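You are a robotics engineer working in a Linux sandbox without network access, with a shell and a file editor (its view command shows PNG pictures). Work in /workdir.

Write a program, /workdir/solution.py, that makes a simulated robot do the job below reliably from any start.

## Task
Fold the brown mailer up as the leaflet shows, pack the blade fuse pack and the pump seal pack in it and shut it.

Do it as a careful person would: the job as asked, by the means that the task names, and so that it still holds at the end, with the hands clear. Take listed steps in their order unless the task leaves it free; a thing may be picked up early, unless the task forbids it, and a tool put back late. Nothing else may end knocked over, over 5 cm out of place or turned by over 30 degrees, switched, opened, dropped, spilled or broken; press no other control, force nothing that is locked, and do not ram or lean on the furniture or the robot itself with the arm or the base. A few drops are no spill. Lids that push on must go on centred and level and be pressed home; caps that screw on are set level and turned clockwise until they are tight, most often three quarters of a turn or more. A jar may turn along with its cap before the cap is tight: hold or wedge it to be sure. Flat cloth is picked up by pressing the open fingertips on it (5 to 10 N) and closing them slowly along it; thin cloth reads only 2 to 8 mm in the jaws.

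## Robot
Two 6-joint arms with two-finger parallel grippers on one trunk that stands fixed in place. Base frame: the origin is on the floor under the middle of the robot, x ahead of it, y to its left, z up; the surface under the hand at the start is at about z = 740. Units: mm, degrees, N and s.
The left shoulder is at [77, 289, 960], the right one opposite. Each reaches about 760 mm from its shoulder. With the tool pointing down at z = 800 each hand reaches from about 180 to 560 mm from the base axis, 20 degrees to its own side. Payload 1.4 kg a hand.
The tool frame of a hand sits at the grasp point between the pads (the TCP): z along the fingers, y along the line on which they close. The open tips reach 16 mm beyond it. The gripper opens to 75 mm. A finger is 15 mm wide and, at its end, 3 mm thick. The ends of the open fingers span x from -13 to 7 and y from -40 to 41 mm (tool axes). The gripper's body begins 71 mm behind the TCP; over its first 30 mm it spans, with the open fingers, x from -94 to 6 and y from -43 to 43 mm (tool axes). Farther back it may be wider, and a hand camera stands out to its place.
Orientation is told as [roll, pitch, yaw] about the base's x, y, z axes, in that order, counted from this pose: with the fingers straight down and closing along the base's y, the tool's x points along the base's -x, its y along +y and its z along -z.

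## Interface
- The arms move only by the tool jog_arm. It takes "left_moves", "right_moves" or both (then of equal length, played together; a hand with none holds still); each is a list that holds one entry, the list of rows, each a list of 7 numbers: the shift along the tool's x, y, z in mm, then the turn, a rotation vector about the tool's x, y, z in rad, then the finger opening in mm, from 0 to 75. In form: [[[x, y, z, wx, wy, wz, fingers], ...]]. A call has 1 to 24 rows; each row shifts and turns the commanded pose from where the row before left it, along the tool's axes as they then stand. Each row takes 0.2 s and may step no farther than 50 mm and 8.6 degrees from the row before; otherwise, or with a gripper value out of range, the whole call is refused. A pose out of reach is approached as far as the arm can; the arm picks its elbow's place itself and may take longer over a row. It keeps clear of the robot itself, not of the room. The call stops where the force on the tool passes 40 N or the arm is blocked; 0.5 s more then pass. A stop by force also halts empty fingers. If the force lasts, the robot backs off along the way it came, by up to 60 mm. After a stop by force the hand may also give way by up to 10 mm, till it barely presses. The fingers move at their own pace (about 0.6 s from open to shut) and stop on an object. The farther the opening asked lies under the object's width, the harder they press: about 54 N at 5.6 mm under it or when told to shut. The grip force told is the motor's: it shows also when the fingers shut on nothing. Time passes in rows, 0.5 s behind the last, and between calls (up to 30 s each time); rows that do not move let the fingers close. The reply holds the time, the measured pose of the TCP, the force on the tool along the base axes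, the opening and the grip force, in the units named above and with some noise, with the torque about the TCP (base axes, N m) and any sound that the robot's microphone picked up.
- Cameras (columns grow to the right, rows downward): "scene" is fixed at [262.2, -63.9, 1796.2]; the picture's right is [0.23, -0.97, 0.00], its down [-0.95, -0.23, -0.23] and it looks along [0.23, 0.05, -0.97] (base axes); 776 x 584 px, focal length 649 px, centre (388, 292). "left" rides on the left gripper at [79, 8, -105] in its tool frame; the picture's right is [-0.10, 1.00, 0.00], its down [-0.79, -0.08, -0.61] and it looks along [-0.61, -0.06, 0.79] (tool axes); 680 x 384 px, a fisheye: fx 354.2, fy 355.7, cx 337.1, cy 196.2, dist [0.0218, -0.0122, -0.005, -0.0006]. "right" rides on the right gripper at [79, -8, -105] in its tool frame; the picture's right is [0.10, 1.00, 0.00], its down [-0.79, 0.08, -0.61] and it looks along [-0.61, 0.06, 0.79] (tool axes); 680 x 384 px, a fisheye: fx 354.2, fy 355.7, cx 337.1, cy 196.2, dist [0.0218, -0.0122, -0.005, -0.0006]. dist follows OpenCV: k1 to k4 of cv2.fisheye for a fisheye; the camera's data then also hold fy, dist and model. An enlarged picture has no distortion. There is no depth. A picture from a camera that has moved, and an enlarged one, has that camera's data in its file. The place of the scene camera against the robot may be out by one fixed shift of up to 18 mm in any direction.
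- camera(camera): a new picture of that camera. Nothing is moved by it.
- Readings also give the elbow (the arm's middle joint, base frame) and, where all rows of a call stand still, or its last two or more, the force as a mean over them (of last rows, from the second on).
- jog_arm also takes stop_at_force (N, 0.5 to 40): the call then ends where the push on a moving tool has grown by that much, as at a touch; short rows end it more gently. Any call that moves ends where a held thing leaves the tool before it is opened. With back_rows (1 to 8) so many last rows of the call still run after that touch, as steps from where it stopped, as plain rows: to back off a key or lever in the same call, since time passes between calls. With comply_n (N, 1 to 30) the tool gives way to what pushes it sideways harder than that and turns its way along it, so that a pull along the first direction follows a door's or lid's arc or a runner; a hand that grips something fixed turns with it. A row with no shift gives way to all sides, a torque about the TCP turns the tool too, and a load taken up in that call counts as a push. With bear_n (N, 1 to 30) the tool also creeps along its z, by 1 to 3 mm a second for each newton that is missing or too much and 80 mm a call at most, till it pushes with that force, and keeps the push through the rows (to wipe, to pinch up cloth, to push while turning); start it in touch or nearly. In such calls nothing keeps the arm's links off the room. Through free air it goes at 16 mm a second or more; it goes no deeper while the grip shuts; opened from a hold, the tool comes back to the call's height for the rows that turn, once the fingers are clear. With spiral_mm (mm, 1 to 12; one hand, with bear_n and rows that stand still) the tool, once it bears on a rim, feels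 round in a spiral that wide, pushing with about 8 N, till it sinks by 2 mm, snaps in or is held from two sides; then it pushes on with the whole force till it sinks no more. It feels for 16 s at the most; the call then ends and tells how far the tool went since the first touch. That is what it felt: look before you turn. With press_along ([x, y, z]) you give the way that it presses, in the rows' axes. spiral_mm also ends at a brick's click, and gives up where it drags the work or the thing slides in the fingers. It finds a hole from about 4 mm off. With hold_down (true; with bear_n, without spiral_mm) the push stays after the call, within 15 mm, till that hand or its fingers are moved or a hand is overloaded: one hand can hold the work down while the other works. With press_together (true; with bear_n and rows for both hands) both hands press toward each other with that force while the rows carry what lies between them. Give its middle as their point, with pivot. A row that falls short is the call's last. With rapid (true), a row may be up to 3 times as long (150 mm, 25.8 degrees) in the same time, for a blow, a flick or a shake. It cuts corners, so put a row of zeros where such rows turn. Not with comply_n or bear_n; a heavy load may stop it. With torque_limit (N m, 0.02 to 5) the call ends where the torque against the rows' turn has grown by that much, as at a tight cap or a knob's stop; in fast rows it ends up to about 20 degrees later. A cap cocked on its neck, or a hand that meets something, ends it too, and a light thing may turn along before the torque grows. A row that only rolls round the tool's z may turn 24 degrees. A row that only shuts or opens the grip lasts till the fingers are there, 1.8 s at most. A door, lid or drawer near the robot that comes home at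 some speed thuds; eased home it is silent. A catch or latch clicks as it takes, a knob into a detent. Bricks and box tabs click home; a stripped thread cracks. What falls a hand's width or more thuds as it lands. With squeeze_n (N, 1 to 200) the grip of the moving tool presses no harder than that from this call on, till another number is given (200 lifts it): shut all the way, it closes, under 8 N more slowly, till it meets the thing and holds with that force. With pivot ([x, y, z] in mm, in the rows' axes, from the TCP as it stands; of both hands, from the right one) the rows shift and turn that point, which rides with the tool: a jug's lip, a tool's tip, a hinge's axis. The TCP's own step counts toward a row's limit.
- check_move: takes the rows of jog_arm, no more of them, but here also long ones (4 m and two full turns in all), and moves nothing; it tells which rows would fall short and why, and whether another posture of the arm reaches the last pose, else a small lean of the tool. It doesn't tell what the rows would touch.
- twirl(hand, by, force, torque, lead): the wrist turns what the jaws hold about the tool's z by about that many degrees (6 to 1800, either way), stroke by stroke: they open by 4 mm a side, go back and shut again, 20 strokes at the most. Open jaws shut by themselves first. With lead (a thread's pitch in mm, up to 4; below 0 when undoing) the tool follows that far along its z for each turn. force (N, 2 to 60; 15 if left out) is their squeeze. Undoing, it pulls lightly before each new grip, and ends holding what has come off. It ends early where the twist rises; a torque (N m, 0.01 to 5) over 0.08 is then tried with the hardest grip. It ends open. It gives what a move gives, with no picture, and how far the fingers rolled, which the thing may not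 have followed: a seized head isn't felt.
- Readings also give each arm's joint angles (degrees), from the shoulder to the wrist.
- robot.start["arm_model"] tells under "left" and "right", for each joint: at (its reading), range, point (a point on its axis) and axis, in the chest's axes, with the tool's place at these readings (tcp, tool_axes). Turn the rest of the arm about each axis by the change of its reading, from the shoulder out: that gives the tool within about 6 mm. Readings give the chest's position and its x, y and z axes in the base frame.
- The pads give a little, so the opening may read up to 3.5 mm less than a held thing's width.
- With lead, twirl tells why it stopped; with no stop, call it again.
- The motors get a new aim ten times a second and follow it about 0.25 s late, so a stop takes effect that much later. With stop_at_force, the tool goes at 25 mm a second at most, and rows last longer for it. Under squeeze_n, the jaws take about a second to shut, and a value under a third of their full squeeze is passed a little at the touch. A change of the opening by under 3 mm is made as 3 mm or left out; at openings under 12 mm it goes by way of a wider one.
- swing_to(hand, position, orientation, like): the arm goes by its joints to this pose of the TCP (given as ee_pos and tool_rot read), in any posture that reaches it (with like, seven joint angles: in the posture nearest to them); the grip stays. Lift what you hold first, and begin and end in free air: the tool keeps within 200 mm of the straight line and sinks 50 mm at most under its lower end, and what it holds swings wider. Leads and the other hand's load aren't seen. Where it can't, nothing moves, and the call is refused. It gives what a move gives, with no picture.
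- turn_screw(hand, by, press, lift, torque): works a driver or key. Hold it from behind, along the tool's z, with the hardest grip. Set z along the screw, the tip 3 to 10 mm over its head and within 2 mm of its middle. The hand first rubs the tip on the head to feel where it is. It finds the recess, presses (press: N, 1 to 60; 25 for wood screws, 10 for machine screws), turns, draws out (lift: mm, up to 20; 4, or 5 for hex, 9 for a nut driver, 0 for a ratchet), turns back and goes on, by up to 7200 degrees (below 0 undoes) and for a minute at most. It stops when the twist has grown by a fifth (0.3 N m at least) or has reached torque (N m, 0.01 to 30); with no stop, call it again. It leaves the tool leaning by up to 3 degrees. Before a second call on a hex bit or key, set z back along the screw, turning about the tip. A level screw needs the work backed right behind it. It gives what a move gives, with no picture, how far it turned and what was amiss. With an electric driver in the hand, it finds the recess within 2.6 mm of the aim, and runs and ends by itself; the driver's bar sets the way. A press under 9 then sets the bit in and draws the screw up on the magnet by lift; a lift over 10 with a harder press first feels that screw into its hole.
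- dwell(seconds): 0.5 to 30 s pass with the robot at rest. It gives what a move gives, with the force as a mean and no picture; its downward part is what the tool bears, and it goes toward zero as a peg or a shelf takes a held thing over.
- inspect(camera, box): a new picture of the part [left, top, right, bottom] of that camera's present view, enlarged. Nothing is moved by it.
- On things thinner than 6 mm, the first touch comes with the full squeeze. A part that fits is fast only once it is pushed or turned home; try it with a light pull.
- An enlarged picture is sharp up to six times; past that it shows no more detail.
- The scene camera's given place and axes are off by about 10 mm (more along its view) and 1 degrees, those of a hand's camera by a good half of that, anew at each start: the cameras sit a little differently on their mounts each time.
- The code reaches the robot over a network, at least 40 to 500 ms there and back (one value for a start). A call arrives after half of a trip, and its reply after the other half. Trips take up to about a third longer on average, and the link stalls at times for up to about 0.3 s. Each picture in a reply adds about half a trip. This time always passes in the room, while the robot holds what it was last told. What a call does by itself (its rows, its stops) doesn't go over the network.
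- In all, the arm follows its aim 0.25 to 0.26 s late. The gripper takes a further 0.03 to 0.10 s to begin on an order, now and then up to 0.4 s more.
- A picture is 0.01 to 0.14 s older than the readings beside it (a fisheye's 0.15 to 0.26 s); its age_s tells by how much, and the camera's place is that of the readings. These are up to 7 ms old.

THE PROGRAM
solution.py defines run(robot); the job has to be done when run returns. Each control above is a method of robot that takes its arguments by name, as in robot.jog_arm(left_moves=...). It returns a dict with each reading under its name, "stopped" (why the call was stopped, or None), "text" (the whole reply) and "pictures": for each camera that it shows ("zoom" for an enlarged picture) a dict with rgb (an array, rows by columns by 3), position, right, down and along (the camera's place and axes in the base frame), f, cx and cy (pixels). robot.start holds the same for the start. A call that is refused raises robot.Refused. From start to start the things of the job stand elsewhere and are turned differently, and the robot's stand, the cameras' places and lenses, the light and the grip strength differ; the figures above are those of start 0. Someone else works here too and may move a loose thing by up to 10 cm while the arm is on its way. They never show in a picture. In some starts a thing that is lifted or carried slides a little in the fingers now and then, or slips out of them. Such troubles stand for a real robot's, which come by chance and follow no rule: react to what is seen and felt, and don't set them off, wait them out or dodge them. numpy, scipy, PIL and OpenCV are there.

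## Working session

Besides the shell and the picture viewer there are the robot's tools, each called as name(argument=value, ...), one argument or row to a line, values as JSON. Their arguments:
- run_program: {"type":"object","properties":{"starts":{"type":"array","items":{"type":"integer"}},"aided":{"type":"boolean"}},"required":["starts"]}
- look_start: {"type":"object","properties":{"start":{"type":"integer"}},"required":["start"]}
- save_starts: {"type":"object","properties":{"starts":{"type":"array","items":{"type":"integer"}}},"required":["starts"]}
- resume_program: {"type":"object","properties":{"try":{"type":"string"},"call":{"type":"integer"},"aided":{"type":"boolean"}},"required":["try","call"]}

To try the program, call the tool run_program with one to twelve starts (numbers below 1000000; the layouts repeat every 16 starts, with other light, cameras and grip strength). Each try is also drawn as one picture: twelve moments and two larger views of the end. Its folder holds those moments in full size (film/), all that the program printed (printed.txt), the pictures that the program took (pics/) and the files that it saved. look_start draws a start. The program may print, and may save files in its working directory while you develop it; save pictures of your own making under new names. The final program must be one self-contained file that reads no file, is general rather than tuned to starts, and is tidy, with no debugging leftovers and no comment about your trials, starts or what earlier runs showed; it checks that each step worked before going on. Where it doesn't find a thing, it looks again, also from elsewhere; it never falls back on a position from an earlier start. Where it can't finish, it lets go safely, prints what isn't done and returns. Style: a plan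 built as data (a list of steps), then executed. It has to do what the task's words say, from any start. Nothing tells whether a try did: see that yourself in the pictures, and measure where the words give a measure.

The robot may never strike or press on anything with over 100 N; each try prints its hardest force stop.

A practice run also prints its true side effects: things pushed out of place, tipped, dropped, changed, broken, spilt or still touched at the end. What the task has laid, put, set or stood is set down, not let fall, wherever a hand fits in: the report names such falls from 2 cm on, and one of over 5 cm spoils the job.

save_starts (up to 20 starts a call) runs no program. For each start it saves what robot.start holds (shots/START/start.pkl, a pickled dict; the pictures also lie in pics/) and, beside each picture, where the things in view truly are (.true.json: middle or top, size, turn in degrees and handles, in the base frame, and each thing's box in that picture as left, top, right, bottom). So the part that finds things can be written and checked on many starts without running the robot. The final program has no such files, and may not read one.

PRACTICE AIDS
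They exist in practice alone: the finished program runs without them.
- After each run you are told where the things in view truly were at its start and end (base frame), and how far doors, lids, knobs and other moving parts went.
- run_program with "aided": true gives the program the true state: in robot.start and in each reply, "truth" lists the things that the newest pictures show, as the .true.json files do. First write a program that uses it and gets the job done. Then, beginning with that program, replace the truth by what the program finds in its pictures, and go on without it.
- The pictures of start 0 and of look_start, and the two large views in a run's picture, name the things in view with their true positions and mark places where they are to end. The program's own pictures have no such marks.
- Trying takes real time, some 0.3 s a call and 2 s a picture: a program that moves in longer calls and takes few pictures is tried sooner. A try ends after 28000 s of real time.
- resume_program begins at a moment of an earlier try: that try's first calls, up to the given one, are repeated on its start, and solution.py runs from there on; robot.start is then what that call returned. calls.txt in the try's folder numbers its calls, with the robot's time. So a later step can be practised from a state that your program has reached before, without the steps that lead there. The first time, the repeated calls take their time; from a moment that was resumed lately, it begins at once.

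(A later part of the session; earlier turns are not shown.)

```bash
cd /workdir; cat dev/p6_steps.py
```

```text
# ---------------------------------------------------------------- the steps

EAR_LEANS = {    # the tool's lean when an ear is at 0, 75 and 150 degrees
    'back': ((-35, 29, -17), (-58, 36, 4), (-62, 33, 30)),
    'front': ((105, 33, 18), (115, 51, 4), (70, 51, -3)),
}
ROLL = (    # angle of the inner side wall from upright, outward lean of the tool and reach of the fingertip on that wall
    (15, 41, 46), (33, 34, 46), (52, 26, 47), (72, 18, 49), (90, 12, 49), (105, 8, 49), (120, 4, 48), (135, 2, 47))
SKIP = [1]
SET_TIME = 20     # s for which a crease is held overfolded, so that it springs back less
PACK_LEAN = 35    # degrees by which a hand leans away from the open lid while it puts a pack in
LID, TUCK = 109.6, 55.0


def along_flap(angle):
    """The direction of the lid or the tuck flap when it is turned this far forward from upright."""
    return vec(0, -sin(angle), cos(angle))


def on_tuck(u, lid, tuck, reach, face=1):
    """A point on the tuck flap's outer face (or, for face 0, inside the card), this far from its crease."""
    corner = vec(u, 56.5, 64.4) + LID * along_flap(lid)
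    return corner + reach * along_flap(lid + tuck) + face * CARD / 2 * along_flap(lid + tuck - 90)


def on_lid(u, lid, reach):
    """A point on the lid's outer face, this far from the tuck flap's crease."""
    return on_tuck(u, lid, 0, -reach)


def tuck_push(lid, tuck, reach, tuck_moment, lid_moment):
    """The force on the tuck flap that puts these moments, in N mm, on its crease and on the lid's."""
    across = tuck_moment / reach
    along = (across * (reach + LID * cos(tuck)) - lid_moment) / (LID * sin(tuck))
    return -across * along_flap(lid + tuck - 90) - along * along_flap(lid + tuck)


class Job(Bench):
    """What the steps of the plan do, and how they tell that they are done."""

    def __init__(self, robot):
        super().__init__(robot)
        self.surveyed, self.home, self.packs = None, None, {}

    def angle(self, crease):
        return self.shape.angles[crease]

    def lid_lean(self):
        return self.angle('back') + self.angle('lid') - 90

    # ---- getting ready

    def is_calibrated(self):
        return self.surveyed is not None and np.linalg.norm(self.surveyed - self.shape.origin) < 45

    def calibrate(self):
        """Calibrate on the blank, and choose the place at which both hands can work on it."""
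        if not self.survey():
            return
        self.surveyed = self.shape.origin
        if self.home is None:
            edge = table_front([self.view(camera) for camera in ('scene', *SIDE)])
            x = max(368, edge + 60)
            if -12 < x - 119.5 - edge < 18:
                x = edge + 119.5 + 18
            self.home = vec(x, 0, TABLE)

    def is_home(self):
        return np.abs((self.shape.origin - self.home) / (5, 10, 1)).max() < 1 and abs(self.shape.yaw + 90) < 3

    def go_home(self):
        far = np.linalg.norm(self.shape.origin - self.home) > 40
        self.drag(self.home, self.shape.yaw + np.clip(-90 - self.shape.yaw, -35, 35) * (not far))
        self.see()

    # ---- the packs

    def locate(self, pack):
        """Search the table for a pack; the hand that is to take it."""
        for spot in (None, (280, 430), (330, 250), (260, 130)):
            if spot:
                self.rig.move({name: [Aim((spot[0], -spot[1] * side, TABLE + 200), rotz(-90) @ attitude(side, 0), 75,
                                          pace=FAST)] * 3 for name, side in SIDE.items()})
            for camera in ('scene', *SIDE):
                self.packs[pack] = find_pack(self.view(camera), pack)
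                if self.packs[pack]:
                    return 'left' if self.packs[pack][0][1] > 0 else 'right'
        raise Failed(f'the {pack} is not to be seen')

    def grasp(self, side, middle, heading, lean):
        """The aim that takes a pack across its width."""
        return max((Aim(middle + UP * (3 + lean / 18), rotz(heading + turn) @ attitude(side, 0, 0, lean), 75)
                    for turn in (90, -90)), key=lambda aim: aim.margin(side))

    def pick(self, name, pack, lean):
        """Close in on the pack, looking at it on the way, grip it and lift it a little. False if it is not in hand."""
        hand = self.rig.hands[name]
        aim = self.grasp(hand.side, *self.packs[pack], lean)
        self.rig.move({name: [Aim(aim.tip + UP * 130, aim.R, 75, pace=FAST)]})
        for distance in (80, 40, 40, 40):
            self.rig.move({name: [Aim(aim.tip - distance * aim.R[:, 2], aim.R, 75, pace=FAST)] * 3})
            before, self.packs[pack] = self.packs[pack], find_pack(self.view(name), pack)
            aim = self.packs[pack] and self.grasp(hand.side, *self.packs[pack], lean)
            if not aim or aim.margin(hand.side) < 3:
                return False
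            if distance == 40 and np.linalg.norm(self.packs[pack][0] - before[0]) < 8:
                break
        self.rig.move({name: [Aim(aim.tip - 30 * aim.R[:, 2], aim.R, 75, pace=STEADY), Aim(aim.tip, aim.R, 75, pace=GENTLE)]})
        if abs(self.rig.grip(name, 0, 12) - PACKS[pack][1][1]) > 7:
            self.rig.grip(name, 75)
            return False
        return self.carry(name, pack, [Aim(aim.tip + UP * 16, aim.R, 0, pace=GENTLE)])

    def carry(self, name, pack, aims):
        """Move with the pack in hand; False, with the fingers open, if it has slipped out."""
        self.rig.move({name: aims}, carrying=True)
        if self.rig.grip(name, 0, 12) > PACKS[pack][1][1] - 7:
            return True
        self.rig.grip(name, 75)
        return False

    def room_at(self, point):
        """How far a point on the table is from the blank on its way home, and from where the hands work on it."""
        shape, gaps = self.shape, [max(abs(point[1]) - 290, point[0] - self.home[0] - 70)]
        for t in np.linspace(0, 2, 15):
            origin = shape.origin + min(t, 1) * (self.home - shape.origin)
            rim = origin + RIM @ rotz(shape.yaw + max(t - 1, 0) * (-90 - shape.yaw)).T
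            gaps.append(np.linalg.norm((rim - point)[:, :2], axis=1).min() - 10)
        return min(gaps)

    def is_aside(self, pack):
        self.locate(pack)
        return self.room_at(self.packs[pack][0]) > 52

    def put_aside(self, pack):
        """Set a pack down clear of the work, lying the way in which it is to be picked up later."""
        name = 'left' if self.packs[pack][0][1] > 0 else 'right'
        side = SIDE[name]
        spots = [vec(self.home[0] + dx, -side * y, TABLE + 3) for dx, y in ((95, 385), (20, 390), (140, 330), (-40, 380))]
        spot, R = max(spots, key=lambda spot: min(self.room_at(spot), 75)), rotz(-90) @ attitude(side, 0)
        if self.pick(name, pack, 0) and self.carry(name, pack, [Aim(spot + UP * 14, R, 0, pace=100)]):
            self.rig.move({name: [Aim(spot - UP, R, 0, pace=SLOW)]})
            self.rig.grip(name, 75)
        self.park(name)

    def is_packed(self, pack):
        """Whether a camera sees the pack lying on the floor of the box."""
        M = rotz(self.shape.yaw)
        top = self.shape.origin + (table_grid((-88, 89), (-52, 53), 3, CARD + PACKS[pack][1][2]) - UP * TABLE) @ M.T
        for camera in ('scene', *SIDE):
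            view = self.view(camera, True)
            shown = view.clear(top) & (self.shape.cast(view.place, top.reshape(-1, 3))[1] > 0).reshape(top.shape[:2])
            if (shown & (view.sample(pack_colour(view, pack), top) > 0.5)).sum() * 9 > 500:
                return True
        return False

    def pack(self, pack, u):
        """Lay a pack on the floor of the box, this far to the right of its middle."""
        self.let_go()
        name = self.locate(pack)
        if self.grasp(SIDE[name], *self.packs[pack], PACK_LEAN).margin(SIDE[name]) < 8:
            self.put_aside(pack)
        elif self.pick(name, pack, PACK_LEAN):
            way, u = self.way(name), u * SIDE[name]
            way.to((max(way.tip()[0], 180), way.tip()[1], 22), pace=100).to((180, -4, 24), (0, 0, PACK_LEAN))
            way.to((175, -4, 92)).to((u, -4, 92))
            if self.carry(name, pack, way.aims):
                way = self.way(name).to((u, 4, 55), pace=STEADY).to((u, 6, 22))
                self.run(way.to().to(), carrying=True)
                self.run(way.to((u, 6, 6), pace=SLOW), carrying=True)
                self.rig.grip(name, way.hand.width + 8)
            way = self.way(name)
            self.run(way.to((way.tip()[0], -4, 105), pace=STEADY).to(by=(60, -20, 25), pace=FAST))
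        self.see()

    # ---- front and back walls

    def lift_walls(self):
        """Lift the blank by its front edge to break the back wall's crease, then stand the front wall up."""
        self.hold('left', 'back wall')
        way, out, hinge = self.way('right'), -BACK, vec(45, 56.5, CARD / 2)
        way.to((110, -100, 120), (90, 15, 10), 60, 1, NONE, FAST)
        pivot, radius = self.catch(way, vec(45, 56.5, 0), vec(45, -119.5, 0), ((90, 0, 8),) * 2, 60, 1)
        self.run(way.arc(pivot, out, radius, (3, 6, 10, 15, 20, 25, 30, 35, 40), 0.7, 3.5, SLOW,
                         lambda angle: (90, min(angle - 3, 22), 8)))
        caught = abs(np.linalg.norm((way.tip() - pivot)[1:]) - radius) < 7
        self.run(way.arc(pivot, out, radius, (30, 20, 12), 0.5, 2, STEADY).to(by=14 * out, push=NONE))
        if not caught:
            self.run(way.to(by=(0, 0, 70)))
            return
        self.run(way.to((45, -128, 5)))
        self.run(way.to((45, -119, 5), push=2.5 * BACK, pace=SLOW))
        for angle, radius in ((6, 175), (21.5, 173), (42, 169), (63, 166), (85, 164), (100, 163)):
            way.arc(hinge, out, radius, [angle], 1.2, 2.5 * max(cos(angle), 0), 80)
        self.run(way)
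        self.run(way.arc(hinge, out, 150, [100], 1.2, 1, SLOW))
        self.rig.wait(8)
        self.run(way.arc(hinge, out, 150, (90, 80, 72), 0.5, 0, STEADY))
        self.run(way.to(gap=0, push=NONE).to().to().to())

        def pinch_at(floor, wall):
            tip = hinge + 113 * vec(0, -cos(floor), sin(floor)) + 37 * vec(0, -cos(wall), sin(wall))
            return way.to(tip, (90, 22, 0, 90 - wall), finger=0, pace=STEADY)

        self.run(pinch_at(55, 85))
        holder = self.way('left')
        holder.to(holder.tip(), push=-UP * 2).to(by=UP * 8, push=NONE, pace=SLOW).to((200, 60, 110), (90, 35, 0), pace=FAST)
        self.run(holder)
        self.holder = self.held = None
        for floor in (40, 25, 10, 0):
            pinch_at(floor, 90)
        self.run(way.to(push=-2 * UP))
        pinch_at(0, 105)
        self.run(pinch_at(0, 115))
        self.rig.wait(3)
        self.run(pinch_at(0, 80))
        self.run(way.to(gap=40, push=NONE).to().to().to(by=UP * 70).to((150, -70, 135), pace=FAST))
        self.see({'back': 48, 'front': 62})

    def push_back_wall(self, name, top, seconds):
        """Push the back wall forward by the lid's wing."""
        way, start = self.way(name), self.angle('back')
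        hinge = vec(106, 63.5, CARD / 2)

        def swing(angle, force):
            way.arc(hinge + UP * 3 * (angle > 110), BACK, np.interp(angle, (40, 80), (120, 135)), [angle], force, 0, STEADY,
                    lambda angle: (max(0, 0.9 * (90 - angle)), 60, 0))

        behind = hinge + np.interp(start - 14, (40, 80), (120, 135)) * vec(0, cos(start - 14), sin(start - 14))
        way.to((210, 0, 150), (30, 55, 0), 0, 0, NONE, FAST).to(behind + (62, -45, 25), (max(0, 0.9 * (90 - start)), 60, 0))
        way.to(behind + (50, -4, 0))
        self.run(way.to(behind, pace=STEADY))
        for angle in np.linspace(start - 5, top, int((top - start) / 11) + 3):
            swing(angle, 1.4 * np.clip((angle - start + 10) / 60, 0, 1))
        self.run(way) if seconds else self.follow(way, 0.8)
        if seconds:
            self.rig.wait(seconds)
        for angle in np.arange(top - 20, 65, -20):
            swing(angle, max(0, (angle - 90) / 60))
        self.run(way.to(by=(60, 0, 0), pace=FAST).to(by=(35, -50, 20)))

    def fold_back_wall(self):
        self.hold('left', 'side flap')
        self.push_back_wall('right', 150, SET_TIME)
        self.see({'back': 83})

    def fold_front_wall(self):
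        self.hold('left', 'side flap')
        way, start, hinge = self.way('right'), self.angle('front'), vec(-30, -56.5, CARD / 2)

        def at(angle):
            return (hinge + 48 * vec(0, -cos(angle), sin(angle)) - CARD / 2 * vec(0, sin(angle), cos(angle))
                    - 15 * max(0, cos(angle + 5)) * BACK)

        way.to((190, -60, 150), (90, 30, 5), 38, 1, NONE, FAST).to(at(start - 12) + (0, -6, 70), (90, 20, 5))
        self.run(way.to(by=UP * -70, pace=STEADY))
        for angle in np.linspace(start, 148, 9):
            way.to(at(angle), push=4 * np.clip((angle - start + 10) / 60, 0, 1) * vec(0, sin(angle), cos(angle)), pace=GENTLE)
        self.run(way)
        self.rig.wait(SET_TIME)
        for angle in (130, 110, 90, 75):
            way.to(at(angle), push=4 * max(0, (angle - 85) / 65) * vec(0, sin(angle), cos(angle)))
        self.run(way.to(by=(0, -6, 60), pace=STEADY).to((150, -60, 140), pace=FAST))
        self.see({'front': 83})

    def fold_ear(self, name, wall):
        self.hold(OTHER[name], 'side flap')
        way, side, tilt = self.way(name), -1 if wall == 'front' else 1, 84
        inward = vec(0, -side * sin(tilt), cos(tilt))
        hinge = vec(95, 56.5 * side, CARD / 2) + 13 * vec(0, side * cos(tilt), sin(tilt))

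        def lean(angle):
            return [np.interp(angle + 10, (0, 75, 150), values) for values in zip(*EAR_LEANS[wall])]

        start = hinge + 36 * RIGHT - 19 * inward
        if wall == 'back':
            way.to((220, 20, 120), (-10, 35, 0), 0, 0, NONE, FAST).to(start + (85, -5, 65), lean(-10)).to(start + (32, 0, 18))
        else:
            way.to(start + (10, 15, 85), lean(-10), 0, 0, NONE, FAST).to(start + (5, -4, 55))
        self.run(way.to(start, pace=STEADY))
        for angle in np.linspace(0, 153, 10):
            way.arc(hinge, RIGHT, 36, [angle - 10], 1.2 * min(1, angle / 25), 0.2, GENTLE, lean, inward)
        self.follow(way.to())
        self.rig.wait(SET_TIME)
        for angle in (130, 110, 90, 70):
            way.arc(hinge, RIGHT, 36, [angle - 10], max(0, (angle - 90) / 60), 0, GENTLE, lean, inward)
        self.run(way.to(by=(25, 0, 15), pace=FAST).to(by=(45, 0, 55)))
        self.see({f'{name} {wall} ear': 88})

    def straighten(self, wall):
        """Nudge a wall that has sagged outward back to upright."""
        name = OTHER[self.holder] if self.holder else 'right'
        self.hold(OTHER[name], 'side flap')
        if wall == 'back':
            self.push_back_wall(name, 94, 0)
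        else:
            way, hinge, out = self.way(name), vec(60, -60, CARD / 2), -BACK
            start = hinge + 50 * vec(0, -cos(self.angle(wall) - 18), sin(self.angle(wall) - 18))
            self.run(way.to((180, -60, 150), (90, 25, 5), 0, 0, NONE, FAST).to(start + UP * 60).to(start, pace=STEADY))
< truncated lines 302-315 >
...0.85 * min(1, angle / 22), 3.5 * (1 - angle / 60), 30)
        self.run(way)
        way.arc(hinge, RIGHT, radius - 14, (45, 33, 22), 0.2, 0, STEADY).to(by=(36, 0, -5), push=NONE)
        self.run(way.to(by=(5, 0, 70), pace=FAST))
        self.see({f'{name} outer': 24})

    def raise_side(self, way, v, forward):
        """Bring a side wall upright, with the inner finger over its inner half; the angle at which that half then is."""
        base, start = vec(98.3, v, CARD / 2), self.angle(f'{way.name} outer')
        curl = self.angle(f'{way.name} top') + self.angle(f'{way.name} inner')
        if curl < 60:
            way.to((255, v, 95), (0, 48, forward), 0, 0, NONE, FAST).to((250, v, 25)).to((235, v, 14), pace=STEADY)
            way.to((208, v, 14)).arc(base, RIGHT, 110, [20], 0.2).arc(base, RIGHT, 110, (35, 50), 0.5)
            self.run(way.to(gap=75, finger=1).to().to())
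            self.follow(way.arc(base, RIGHT, 110, (62, 76, 88), 0.8))
            return 0
        for k, angle in enumerate(np.linspace(start, 90, 5)):
            tip = base + sum(length * vec(cos(angle + more), 0, sin(angle + more))
                             for length, more in ((63, 0), (6.8, curl * 0.43), (44, curl)))
            if not k:
                self.run(way.to(tip + UP * 55, (0, 18, forward), 75, 1, NONE, FAST).to(tip + UP * 4, pace=STEADY))
            way.to(tip, (0, 18 - 2 * k, forward), push=(-0.4 * k, 0, -2.2), pace=GENTLE)
        self.follow(way)
        return curl

    def roll_side(self, name):
        """Raise a side wall, roll its inner half over the ears and work its tabs into the slots."""
        self.hold(OTHER[name], 'front wall')
        way, v, forward = self.way(name), -22, 21

        def roll(rows, held):
            for angle, out, radius in rows:
                push = vec(min(-2.2 * cos(angle), -0.5), 0, -2.2 * sin(angle)) if held else -2 * UP
                tip = vec(95 - 5 * np.clip((angle - 70) / 30, 0, 1) - radius * sin(angle), v, 64 + radius * cos(angle))
                gap = (100 - tip[0]) * cos(out) + (66 - tip[2]) * sin(max(0, -out)) + max(0, (130 - angle) / 4)
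                way.to(tip, (0, out, forward), min(75, gap) if angle > 100 else 75, 1, push, GENTLE)
            return way

        def astride(lean, depth=30):
            """The middle between the fingertips, from the wall's top, when they clamp the wall at this lean."""
            gap = (9.5 + depth * sin(lean)) / cos(lean)
            return vec(depth * sin(lean) - gap / 2 * cos(lean), 0, -depth * cos(lean) - gap / 2 * sin(lean))

        start = min(self.raise_side(way, v, forward), 125)
        rolled = self.follow(roll([row for row in ROLL if row[0] > start], True))
        self.run(way.to(way.tip(), push=-2 * UP))
        self.let_go()
        self.rig.clicks = 0
        if rolled and not (SKIP and SKIP.pop()):
            self.run(roll(((145, -10, 46), (153, -18, 45), (160, -22, 44)), False))
            self.run(way.to(finger=-1).to(gap=24, pace=SLOW).to().to().to().to().to(), squeeze_n=30)
            self.rig.grip(name, 0, 20)
            top = way.tip() - astride(22)
            for lean, outward in ((22, 1), (26, 2), (30, 2.6), (34, 2.8), (38, 3)):
                self.run(way.to(top + astride(lean), (0, -lean, forward), push=(outward, 0, -7), pace=SLOW).to())
        self.rig.grip(name, 66)
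        self.run(way.to(way.tip(), push=NONE).to(by=(-8, 0, 30), pace=STEADY).to(by=UP * 50, lean=(0, 0, forward)))
        self.see({f'{name} outer': 90, f'{name} top': 78, f'{name} inner': 102})

    def is_locked(self, name):
        return name in self.locked

    def lock_side(self, name):
        """Press on the top of a side wall till its tabs click home."""
        way = self.way(name).to((94.5, -5, 90), (80, -2, 11), 44, 0, NONE, FAST)
        self.run(way.to().to().to(by=UP * -21, pace=SLOW))
        self.run(way.to(way.tip() - UP * 2, push=-26 * UP).to())
        self.release(way)
        if self.rig.clicks:
            self.locked.add(name)
        self.see({f'{name} outer': 90})

    # ---- wings, tuck flap and lid

    def crease_wing(self, name):
        """Pinch a wing and swing it in, which breaks its crease."""
        self.hold(OTHER[name], 'front wall')
        way, v = self.way(name), on_lid(0, self.lid_lean(), 42)[1] - CARD / 2

        def swing(angle):
            return vec(86.8 + 38 * cos(angle), v - 38 * sin(angle), 131), (90 - angle, 45 * cos(angle), 45 * sin(angle))

        start = self.angle(f'{name} wing')
        way.to((215, 30, 200), swing(start)[1], 44, 0, NONE, FAST).to(swing(start)[0], by=(45, 0, 45))
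        self.run(way.to(*swing(start), pace=STEADY).to().to())
        self.rig.grip(name, 0, 40)
        for angle in np.linspace(start, 104, 8)[1:]:
            way.to(*swing(angle))
        self.run(way)
        self.rig.wait(3)
        self.run(way.to(*swing(70)))
        self.rig.grip(name, 36)
        self.run(way.to(by=(18, -40, 45)).to((185, -10, 175), (75, 50, 10), pace=FAST))
        self.see({f'{name} wing': 58})

    def fold_wing(self, name):
        """Fold a wing close to the lid between the fingers, so that it springs back to square."""
        self.hold(OTHER[name], 'front wall')
        way, v, start = self.way(name), on_lid(0, self.lid_lean(), 50)[1] - CARD / 2, self.angle(f'{name} wing')

        def at(angle):
            return vec(86.8 + 38 * cos(angle) + 1.4 * sin(angle), v - 38 * sin(angle) + 1.4 * cos(angle), 122)

        way.to((175, v - 30, 140), (90, 62, 0), 75, 1, NONE, FAST)
        self.run(way.to(at(start - 3) + (28, 0, 3), pace=STEADY))
        for angle, force, gap in ((start, 0.5, 75), (72, 1.8, 75), (85, 2.6, 68), (100, 2.8, 56), (115, 2.8, 46),
                                  (130, 2.6, 36), (142, 2.2, 28)):
            if angle >= start:
                way.to(at(angle), gap=gap, push=force * vec(-sin(angle), -cos(angle) * (1 if angle < 110 else 0.5), 0),
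                       pace=GENTLE)
        self.follow(way)
        way.to(finger=-1).to((way.tip(-1)[0] - 3, v + 1.4, 122), gap=38 * sin(157) + CARD, push=-0.7 * RIGHT, pace=SLOW)
        self.run(way.to().to(), squeeze_n=15)
        self.rig.wait(SET_TIME)
        way.to(finger=1).to(at(125), gap=42, push=-RIGHT, pace=GENTLE).to(at(100), gap=56, push=NONE).to(at(80), gap=62)
        self.run(way.to(by=(60, 0, 20), pace=FAST), squeeze_n=200)
        self.see({f'{name} wing': 90})

    def crease_tuck(self):
        """Pinch the tuck flap and turn it forward, which breaks its crease."""
        self.hold('left', 'front wall')
        way, lid, start = self.way('right'), self.lid_lean(), self.angle('tuck')
        grip = on_tuck(52, lid, start, 42, 0)
        way.to((150, 10, 280), (90, 35, 0, 8), 50, 0, NONE, FAST).to(grip + (25, -25, 28), (90, 36, 0, lid + start + 6))
        way.to(grip + (20, -2, 22), (90, 36, 0, lid + start), pace=STEADY)
        self.run(way.to(grip, pace=STEADY).to().to())
        self.rig.grip('right', 0)
        for t in np.linspace(0, 1, 8)[1:]:
            lean, tuck = lid + t * (2 - lid), start + t * (76 - start)
            way.to(on_tuck(52, lean, tuck, 42, 0), (90, 36 - 15.5 * t, 0, lean + tuck), pace=GENTLE)
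        self.run(way)
        self.rig.wait(SET_TIME / 2)
        self.run(way.to(on_tuck(52, lid, 52, 42, 0), (90, 24, 0, lid + 52)))
        self.rig.grip('right', 36)
        self.run(way.to(by=(18, -38, 26), pace=STEADY).to((170, -45, 230), (90, 35, 0, 25), pace=FAST))
        self.see({'tuck': 45})

    def fold_tuck(self):
        """Push the tuck flap down close to the lid with the flat of a finger, so that it springs back to square."""
        self.hold('left', 'front wall')
        way, lid, start, over = self.way('right'), self.lid_lean(), self.angle('tuck'), 72

        def at(lean, tuck):
            return on_tuck(52, lean, tuck, TUCK) - 13 * along_flap(max(lean + tuck, over))

        way.to((150, -60, 260), (90, 30, 0, 55), 36, -1, NONE, FAST).to(at(lid, start) + (15, -35, 22), (90, 22, 0, over))
        self.run(way.to(at(lid, start) + UP * 6, pace=STEADY))
        rows = ((13, 59, 150), (14, 71, 170), (14, 85, 170), (12, 100, 130), (6, 113, 30), (0, 126, -70), (-6, 138, -140),
                (-11, 150, -190))
        way.to(at(lid + 2, start + 5), push=tuck_push(lid + 2, start + 5, TUCK, 70, 50), pace=GENTLE)
        for lean, tuck, moment in rows:
            if tuck > start + 8:
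                way.to(at(lean, tuck), push=tuck_push(lean, tuck, TUCK if lean + tuck < over else 42, 162, moment))
        self.follow(way.to())
        self.rig.wait(SET_TIME)
        way.to(at(-5, 125), push=(0, 1, -1.5)).to(at(2, 100), push=-0.5 * UP).to(at(4, 85) + UP * 8, gap=44, push=NONE)
        self.run(way.to(by=(15, -50, 10), pace=STEADY).to((170, -45, 220), (90, 35, 0, 25), pace=FAST))
        self.see({'tuck': 90})

    def tilt_lid(self):
        """Bear down on the lid's corner and swing it most of the way, so that it stays leaning forward."""
        self.let_go()
        self.see()
        way, lid, tuck = self.way('right'), self.lid_lean(), self.angle('tuck') + 4
        corner = on_tuck(8, lid, tuck, 12)
        way.to((170, 0, 220), (90, 36, 0), 24, 1, NONE, FAST).to(corner + (20, -8, 40))
        self.run(way.to(corner + UP * 5, (90, 36, 0, -10), pace=STEADY).to(corner, push=-2 * UP, pace=SLOW))
        for lean, push in ((lid + 4, (0, -0.6, -5)), (lid + 10, (0, -0.4, -5)), (22, (0, -0.3, -4)), (32, (0, 0, -3))):
            if lean > lid:
                way.to(on_tuck(8, lean, tuck, 12), push=push, pace=GENTLE)
        for lean in (42, 51, 59, 67):
            way.to(on_lid(8, lean, 17), finger=-1, push=vec(0, 0.3, -1.9 / sin(lean)))
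        self.follow(way)
        self.rig.wait(SET_TIME / 2)
        way.to(on_lid(8, 50, 17), push=NONE).to(on_lid(8, 30, 17) + (0, 6, 8)).to(by=(15, 0, 35), pace=FAST)
        self.run(way.to((170, -10, 200)))
        self.see({'lid': 34, 'tuck': 90})

    def shut_lid(self):
        """Squeeze the tuck flap in between the fingers, lead it behind the front wall, and press the lid home."""
        way, lid, tuck = self.way('right'), self.lid_lean(), self.angle('tuck')

        def fork(lean, tuck, wider=0.0, higher=0.0, bear=1.0):
            front, back = on_tuck(8, lean, tuck, 38), on_lid(8, lean, 34)
            over = np.degrees(np.arctan2(back[2] - front[2], back[1] - front[1]))
            return way.to((front + back) / 2 + UP * higher, (90, 32 - lean / 8, 0, over), np.linalg.norm(back - front) + wider,
                          0, -UP * bear * 170 / (LID * sin(lean) + 10), GENTLE)

        way.to((170, -10, 200), (90, 32, 0), 70, 0, NONE, FAST)
        fork(lid, tuck, 16, 40, 0).aims[-1].pace = FAST
        self.run(fork(lid, tuck, 16, 0, 0))
        for lean, angle, bear in ((lid + 2, tuck + 5, 0.3), (lid + 5, 108, 0.5), (lid + 9, 122, 0.7), (52, 130, 0.9)):
            fork(lean, angle, bear=bear)
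        self.follow(way, 1.0)
        if self.measure(['scene', 'left'], {'lid': 52, 'tuck': 122}) and self.angle('tuck') > 108:
            way = self.way('right')
            for lean in (57, 62, 67):
                fork(lean, 128)
            self.follow(way, 1.0)
            way.to(finger=-1).to(lean=(90, 25, 0, 15), gap=48, push=(0, -0.5, -3)).to(lean=(90, 25, 0, -3), gap=60)
            self.run(way.to(gap=75))
            for lean in (75, 82, 88, 91):
                way.to(on_lid(8, lean, 32), push=-4.5 * UP)
            self.follow(way, 1.0)
            self.run(way.to(way.tip() - UP, push=-10 * UP))
            self.rig.wait(SET_TIME / 2)
            self.release(way, 70)
        else:
            fork(42, 100, bear=0.3)
            fork(36, 90, 16, 0, 0)
            self.run(fork(36, 90, 16, 45, 0).to((170, -10, 200), pace=FAST))
        self.see({'lid': 90, 'tuck': 90})

    def finish(self):
        """Let go of whatever the hands hold and take them clear."""
        self.let_go()
        self.park(*SIDE)


# ---------------------------------------------------------------- the plan

def folded(**least):
    """A check that creases, given with underscores in their names, are folded at least this far."""
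    return lambda job, *_: all(job.angle(name.replace('_', ' ')) >= angle for name, angle in least.items())


PLAN = [    # what is to be done, the action, its arguments, the check, and how often it may be tried
    ('find the blank', Job.calibrate, (), Job.is_calibrated, 4),
    *[(f'clear the {pack} away', Job.put_aside, (pack,), Job.is_aside, 4) for pack in PACKS],
    ('slide the blank to the middle', Job.go_home, (), Job.is_home, 7),
    ('calibrate the arms there', Job.calibrate, (), Job.is_calibrated, 3),
    ('square the blank', Job.go_home, (), Job.is_home, 4),
    ('lift the front and back walls', Job.lift_walls, (), folded(front=35, back=25), 4),
    ('fold the back wall up', Job.fold_back_wall, (), folded(back=76), 3),
    ('fold the front wall up', Job.fold_front_wall, (), folded(front=76), 3),
]
for _name in ('right', 'left'):
    PLAN += [(f'fold the {_name} {wall} ear in', Job.fold_ear, (_name, wall), folded(**{f'{_name}_{wall}_ear': 76}), 3)
             for wall in ('back', 'front')]
    PLAN += [(f'straighten the {wall} wall', Job.straighten, (wall,), folded(**{wall: 79}), 2) for wall in ('back', 'front')]
for _name in ('right', 'left'):
    PLAN += [(f'lift the {_name} side', Job.lift_side, (_name,), folded(**{f'{_name}_outer': 12}), 4),
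             (f'roll the {_name} side wall in', Job.roll_side, (_name,), folded(**{f'{_name}_outer': 78}), 4),
             (f'lock the {_name} side wall', Job.lock_side, (_name,), Job.is_locked, 3)]
PLAN += [(f'pack the {pack}', Job.pack, (pack, u), lambda job, pack, _: job.is_packed(pack), 6)
         for pack, u in zip(PACKS, (-32, 32))]
for _name in ('left', 'right'):
    PLAN += [(f'crease the {_name} wing', Job.crease_wing, (_name,), folded(**{f'{_name}_wing': 42}), 3),
             (f'fold the {_name} wing', Job.fold_wing, (_name,), folded(**{f'{_name}_wing': 80}), 3)]
PLAN += [
    ('crease the tuck flap', Job.crease_tuck, (), folded(tuck=36), 3),
    ('fold the tuck flap', Job.fold_tuck, (), folded(tuck=78), 3),
    ('tilt the lid', Job.tilt_lid, (), folded(lid=24), 3),
    ('shut the lid', Job.shut_lid, (), folded(lid=85), 4),
]


def perform(job, step):
    """Do a step, again if need be, till its check is met."""
    what, action, arguments, done, tries = step
    for _ in range(tries):
        if done(job, *arguments):
            return
        action(job, *arguments)
    if not done(job, *arguments):
        raise Failed(f'could not {what}')


def run(robot):
    job = Job(robot)
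    for index, step in enumerate(PLAN):
        try:
            perform(job, step)
        except (Failed, robot.Refused) as trouble:
            job.finish()
            print(f'Stopped: {trouble}. Not done:', '; '.join(later[0] for later in PLAN[index:]))
            return
    job.finish()
    print('The mailer is folded, packed and shut.')
```

```bash
cd /workdir; sed -n 296,320p dev/p6_steps.py; cat dev/p5_base.py
```

```text
        if wall == 'back':
            self.push_back_wall(name, 94, 0)
        else:
            way, hinge, out = self.way(name), vec(60, -60, CARD / 2), -BACK
            start = hinge + 50 * vec(0, -cos(self.angle(wall) - 18), sin(self.angle(wall) - 18))
            self.run(way.to((180, -60, 150), (90, 25, 5), 0, 0, NONE, FAST).to(start + UP * 60).to(start, pace=STEADY))
            self.follow(way.arc(hinge, out, 50, [75], 0.4, 0, STEADY).arc(hinge, out, 50, (86, 93), 1.3, 0, STEADY))
            self.run(way.arc(hinge, out, 50, [70], 0, 0, STEADY).to(by=UP * 60, pace=FAST))
        self.see({wall: 83})

    # ---- side walls

    def lift_side(self, name):
        """Lift a side flap off the table, so far that it stays a little raised."""
        self.hold(OTHER[name], 'front wall')
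        way = self.way(name).to((235, -6, 90), (0, 8, 0), 50, -1, NONE, FAST)
        hinge, radius = self.catch(way, vec(98.3, -6, 0), vec(229.7, -6, 0), ((0, 8, 0), (0, 15, 0)), 50, -1)
        self.run(way.arc(hinge, RIGHT, radius, [3], 0.1, 3.5, 15, lambda angle: (0, 42, 0)))
        for angle, under in ((12, 0), (24, 3), (36, 8), (48, 13), (58, 16)):
            way.arc(hinge, RIGHT, radius - under, [angle], 0.85 * min(1, angle / 22), 3.5 * (1 - angle / 60), 30)
        self.run(way)
        way.arc(hinge, RIGHT, radius - 14, (45, 33, 22), 0.2, 0, STEADY).to(by=(36, 0, -5), push=NONE)
        self.run(way.to(by=(5, 0, 70), pace=FAST))
        self.see({f'{name} outer': 24})



# ---------------------------------------------------------------- moves in the mailer's frame

class Way:
    """A hand's path in the mailer's frame, given as for the right hand. What a waypoint omits stays as it was."""

    def __init__(self, job, name):
        self.name, self.hand, self.aims = name, job.rig.hands[name], []
        self.origin, self.M = job.shape.origin, rotz(job.shape.yaw)
        self.flip = vec(self.hand.side, 1, 1)

    def local(self, aim):
        return self.flip * (self.M.T @ (aim.tip - self.origin))

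    def tip(self, finger=None):
        """Where the fingertip has really got to."""
        return self.local(self.hand.here(self.hand.aim.finger if finger is None else finger * self.hand.side))

    def settle(self):
        """Take the place where the fingertip rests as its aim."""
        self.hand.aim.tip = self.hand.here(self.hand.aim.finger).tip
        return self

    def arc(self, hinge, out, radius, angles, force=0.0, thrust=0.0, pace=None, lean=None, up=UP):
        """Swing the fingertip about a crease, pushing along the swing with force and toward the crease with thrust."""
        for k, angle in enumerate(angles):
            radial, ahead = cos(angle) * out + sin(angle) * up, cos(angle) * up - sin(angle) * out
            self.to(hinge + radius * radial, lean and lean(angle), push=force * ahead - thrust * radial, pace=pace)
        return self

    def to(self, tip=None, lean=None, gap=None, finger=None, push=None, pace=None, by=(0, 0, 0)):
        last = self.aims[-1] if self.aims else self.hand.aim
        last = last.by_finger(last.finger if finger is None else finger * self.hand.side)
        tip = (self.local(last) if tip is None else np.array(tip, float)) + by
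        self.aims.append(Aim(self.origin + self.M @ (self.flip * tip),
                             last.R if lean is None else self.M @ attitude(self.hand.side, *lean),
                             last.gap if gap is None else gap, last.finger,
                             last.push if push is None else self.M @ (self.flip * push), pace or last.pace))
        return self


FAST, STEADY, GENTLE, SLOW, CREEP = 200, 60, 40, 25, 10    # mm/s
NONE = (0, 0, 0)
RIGHT, BACK = vec(1, 0, 0), vec(0, 1, 0)
WATCH = (195, -30, 135), (75, 40, 0)    # fingertip and lean from which a free hand looks at the mailer
SURVEY = (    # fingertip, lean and opening for the views that calibrate an arm
    ((60, -20, 110), (0, 0, 0), 75), ((30, 10, 70), (-78, 11, 0), 75), ((130, 60, 70), (-25, 42, 8), 75),
    ((150, -10, 60), (78, 45, 0), 0), ((100, -60, 60), (62, 20, 26), 0), ((70, 60, 80), (0, 9, 38), 0),
    ((30, 20, 60), (125, 35, 5), 0), ((60, 40, 90), (22, 11, -11), 75))
HOLDS = {    # fingertip, lean, opening and height of approach for holding the mailer still
    'back wall': ((45, 102, 0), (90, 35, -12), 0, 50),
    'side flap': ((180, 0, 0), (90, 43, 0), 64, 50),
    'floor': ((25, 6, 0), (90, 35, 12), 28, 105),
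    'front wall': ((52, -56.5, 49), (90, 50, 0), 36, 45),
}


class Bench:
    """The hands, what is known of the mailer, and the looks and moves that many steps share."""

    def __init__(self, robot):
        self.rig = Rig(robot)
        self.shape = Shape(vec(400, 0, TABLE), -90, dict.fromkeys(NAMES[1:], 0.0))
        self.scene = np.zeros(3), np.eye(3)    # shift and turn that correct the scene camera's given pose
        self.holder = self.held = None
        self.locked = set()                    # the sides whose walls have clicked home

    def way(self, name):
        return Way(self, name)

    def run(self, *ways, **options):
        paths = {way.name: way.aims for way in ways}
        for way in ways:
            way.aims = []
        return self.rig.move(paths, **options)

    def follow(self, way, limit=2.0):
        """Go waypoint by waypoint, adding to the push what it takes to keep the fingertip on its path."""
        extra, path, way.aims = np.zeros(3), way.aims, []
        for aim in path:
            aim.push = aim.push + extra
            if not self.rig.move({way.name: [aim]}):
                return False
            short = aim.tip - way.hand.here(aim.finger).tip
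            extra = extra + 0.09 * short
            extra *= limit / max(limit, np.linalg.norm(extra))
            if short[2] < -18:
                return False
        return True

    def park(self, *names):
        paths = {}
        for name in names:
            hand = self.rig.hands[name]
            above = vec(*hand.aim.tip[:2], max(hand.aim.tip[2], TABLE + 150))
            paths[name] = [Aim(above, hand.aim.R, hand.aim.gap, hand.aim.finger, pace=FAST),
                           Aim((280, -430 * hand.side, TABLE + 185), rotz(-90 - 25 * hand.side) @ attitude(hand.side, 0),
                               hand.aim.gap, pace=FAST)]
        self.rig.move(paths)

    def view(self, camera, enlarged=False):
        hands = self.rig.hands
        balls = np.concatenate([hand.balls(name != camera) for name, hand in hands.items()])
        if camera != 'scene':
            return View(self.rig.picture(camera), *hands[camera].camera(), balls)
        box, whole = None, self.rig.robot.start['pictures']['scene']
        if enlarged:
            place, axes = camera_pose(whole)
            pixels = project(whole, (self.shape.points - place - self.scene[0]) @ self.scene[1] @ axes)
            size = whole['rgb'].shape[1::-1]
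            box = [int(v) for v in np.r_[np.maximum(pixels.min(0) - 35, 0), np.minimum(pixels.max(0) + 35, size)]]
        picture = self.rig.picture(camera, box)
        place, axes = camera_pose(picture)
        return View(picture, place + self.scene[0], self.scene[1] @ axes, balls)

    def measure(self, cameras, expected):
        """Fit the mailer to new pictures; expected gives the likely angles of the creases just worked on."""
        views = [self.view(camera, True) for camera in cameras]
        shape = Shape(self.shape.origin, self.shape.yaw, {**self.shape.angles, **expected})
        play = {name: 1.5 + 4.5 * (name in expected or abs(angle) > 15) for name, angle in shape.angles.items()}
        for name in (f'{side} {part}' for side in self.locked for part in ('outer', 'top', 'inner', 'front ear', 'back ear')):
            shape, play[name] = shape.folded(name, 90), 0.01
        for searching in (False, True):
            if searching:
                wide = [self.view('scene') if camera == 'scene' else view for camera, view in zip(cameras, views)]
                shape = search(wide, shape, shape.yaw + np.arange(-48, 49, 4))
            fit = refine(views, shape, play, (14, 8, 4))[0]
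            for name in (name for name in expected if play[name] > 1):
                fit = scan(views, fit, name, np.arange(-6, 135, 5))
            fit, share, count = refine(views, fit, play, (6, 4, 3))
            if share > 0.6 and count > 60:
                self.shape = fit
                return True
        return False

    def see(self, expected=None):
        """Bring the free hands to where they have the mailer in view, and measure it."""
        free = [name for name in SIDE if name != self.holder]
        for shift in (NONE, (30, -10, 45), (70, 30, 30)):
            ways = [self.way(name).to(*WATCH, None, 0, NONE, FAST, shift).to().to() for name in free]
            ways = [way for way in ways if np.linalg.norm(way.aims[0].tip - way.hand.aim.tip) > 15]
            if ways:
                self.run(*ways)
            if self.measure(['scene'] + free, expected or {}):
                return
        raise Failed('the mailer does not look as it should')

    def find_blank(self):
        """Search the table for the flat blank, with the scene camera and the hands' cameras."""
        self.park(*SIDE)
        views = [self.view(camera) for camera in ('scene', *SIDE)]
        self.shape = search(views[:1], self.shape, np.arange(-180, 180, 4))
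        if views[0].clear(self.shape.points).mean() < 0.5:
            self.shape = search(views, self.shape, np.arange(-180, 180, 4))

    def survey(self):
        """Look at the flat blank from many sides with each hand, and calibrate the arms and the scene camera on it."""
        self.find_blank()
        origin, M = self.shape.origin, rotz(self.shape.yaw)
        scene = self.view('scene', True)
        scene_fit = fit_flat(scene, origin, M)
        views, tips = {}, {}
        for name, hand in self.rig.hands.items():
            views[name], images = [], {0: [], 75: []}
            for tip, lean, gap in SURVEY:
                aim = Aim(origin + rotz(-90) @ (vec(hand.side, 1, 1) * tip), rotz(-90) @ attitude(hand.side, *lean), gap)
                aims = [Aim(aim.tip + (dx, -hand.side * dy, 0), aim.R, gap, pace=FAST)
                        for dx, dy in ((0, 0), (30, 0), (-30, 0), (0, 50), (60, 0), (-50, 50), (60, 60), (100, 30))]
                aims = [aim for aim in aims if aim.margin(hand.side) > 7]
                if aims:
                    self.rig.move({name: aims[:1] * 4})
                    view = self.view(name)
                    images[gap].append(view.picture['rgb'])
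                    fit = fit_flat(view, origin, M)
                    if fit:
                        views[name].append((hand.q, hand.heading, *fit))
            self.park(name)
            if len(views[name]) < 5 or not all(images.values()):
                return False
            tips[name] = view.picture, np.r_[finger_tips(images[75], 2), finger_tips(images[0], 1)]
        origin, yaw, error = calibrate(list(self.rig.hands.values()), views, tips, origin, self.shape.yaw)
        self.shape = Shape(origin, yaw, self.shape.angles)
        if scene_fit:
            place, axes = camera_pose(scene.picture)
            self.scene = origin + rotz(yaw) @ scene_fit[0] - place, rotz(yaw) @ scene_fit[1] @ axes.T
        return error < 1.5 and self.measure(['scene', *SIDE], {})

    def press(self, way, spot, lean, gap, height, force=22):
        """Set the fingertips down on the card and bear on it."""
        way.to(spot, lean, gap, 0, NONE, FAST, UP * height).to(spot, pace=STEADY, by=UP * 10).to(spot, pace=SLOW)
        self.run(way)
        self.run(way.to(way.tip() - UP * 2, push=-UP * force))

    def release(self, way, height=60):
        way.to(way.tip(), push=-UP * 2).to(by=UP * 8, push=NONE, pace=SLOW).to(by=UP * (height - 8), pace=FAST)
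        self.run(way)

    def hold(self, name, part):
        """Hold the mailer still by this part with this hand, and see where it then stands."""
        spot, lean, gap, height = HOLDS[part]
        for _ in range(3):
            if (self.holder, self.held) == (name, part):
                if np.linalg.norm(self.way(name).tip(0) - spot) < 14:
                    return
            if self.holder:
                self.let_go()
                self.see()
            way = self.way(name)
            if part == 'front wall':
                way.to((170, -70, 130), lean, gap, 0, NONE, FAST).to(spot, by=(8, 0, height)).to(spot, pace=STEADY)
                self.run(way.to().to())
                self.rig.grip(name, 0, 40)
                self.run(way.to(way.tip(), push=-UP * 19))
            else:
                self.press(way, spot, lean, gap, height)
            self.holder, self.held = name, part
            self.see()
        raise Failed(f'the {name} hand gets no hold on the {part}')

    def let_go(self):
        """Take the holding hand off the mailer."""
        if not self.holder:
            return
        way, (_, _, gap, height) = self.way(self.holder), HOLDS[self.held]
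        if self.held == 'front wall':
            self.run(way.to(way.tip(), push=NONE))
            self.rig.grip(way.name, gap)
            self.run(way.to(by=(8, 0, height), pace=STEADY).to((170, -70, 130), pace=FAST))
        else:
            self.release(way, height)
        self.holder = self.held = None

    def catch(self, way, crease, edge, leans, gap, finger):
        """Draw the pad of an open finger against a flat edge and ease that edge up, twice, to get a good purchase.
        Gives the middle and the radius of the arc on which the fingertip can now lift it."""
        out = unit(edge - crease)
        for lean, height, angles in zip(leans, (50, 10), ((0, 1, 2.5, 6, 3), (0, 1.5))):
            way.to(edge + 6 * out + UP * height, lean, gap, finger, NONE, FAST).to(by=UP * (8 - height), pace=STEADY)
            self.run(way.to(by=UP * -9, pace=CREEP))
            table = way.tip()[2]
            for force in (3, 6):
                self.run(way.to(edge + UP * (table - 2), push=-force * out))
            radius = (way.settle().tip() - crease) @ out
            hinge = way.tip() - radius * out
            for angle in angles:
                self.run(way.arc(hinge, out, radius, [angle], 0.04 * angle, 3.3, 15))
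            if height > 10:
                self.run(way.to(by=9 * out, push=NONE))
        return hinge, radius

    def drag(self, origin, yaw):
        """Slide the mailer to this pose under a fingertip of each hand."""
        force, ways, start = 8, [self.way(name) for name in SIDE], self.shape
        across = rotz(-90 - (start.yaw + yaw) / 2) @ vec(112, 0, 0)
        for way in ways:
            way.to(way.flip * across * way.hand.side + UP * 90, None, 0, 0, NONE, FAST)
            way.aims[-1].R = rotz(-90) @ attitude(way.hand.side, 80, 28, 8)
            way.to(by=UP * -78, pace=STEADY).to(by=UP * -12, pace=SLOW)
        self.run(*ways)
        self.run(*[way.to(way.tip() - UP * 2, push=-UP * force) for way in ways])
        paths = {way.name: [way.hand.aim] for way in ways}
        for way in ways:
            spot, path = way.flip * way.tip() - UP * 2, paths[way.name]
            for t in np.linspace(0, 1, 7)[1:]:
                tip = start.origin + t * (origin - start.origin) + rotz(start.yaw + t * (yaw - start.yaw)) @ spot
                path.append(Aim(tip, path[0].R, 0, 0, force * (0.4 * unit(tip - path[-1].tip) - UP), STEADY))
            path[-1].tip += min(6, np.linalg.norm(path[-1].tip - path[0].tip)) * unit(path[-1].tip - path[-2].tip)
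        self.rig.move(paths)
        for _ in range(2):
            self.rig.move({name: [Aim(hand.aim.tip + (paths[name][-1].tip - hand.here().tip) * vec(1, 1, 0),
                                      hand.aim.R, 0, 0, hand.aim.push, SLOW)] for name, hand in self.rig.hands.items()})
        self.shape = Shape(origin, yaw, start.angles)
        ways = [self.way(name) for name in SIDE]
        for way in ways:
            way.to(way.tip() - UP * 2, push=-UP * force).to(push=NONE).to(by=UP * 10, pace=SLOW).to(by=UP * 80, pace=FAST)
        self.run(*ways)
```

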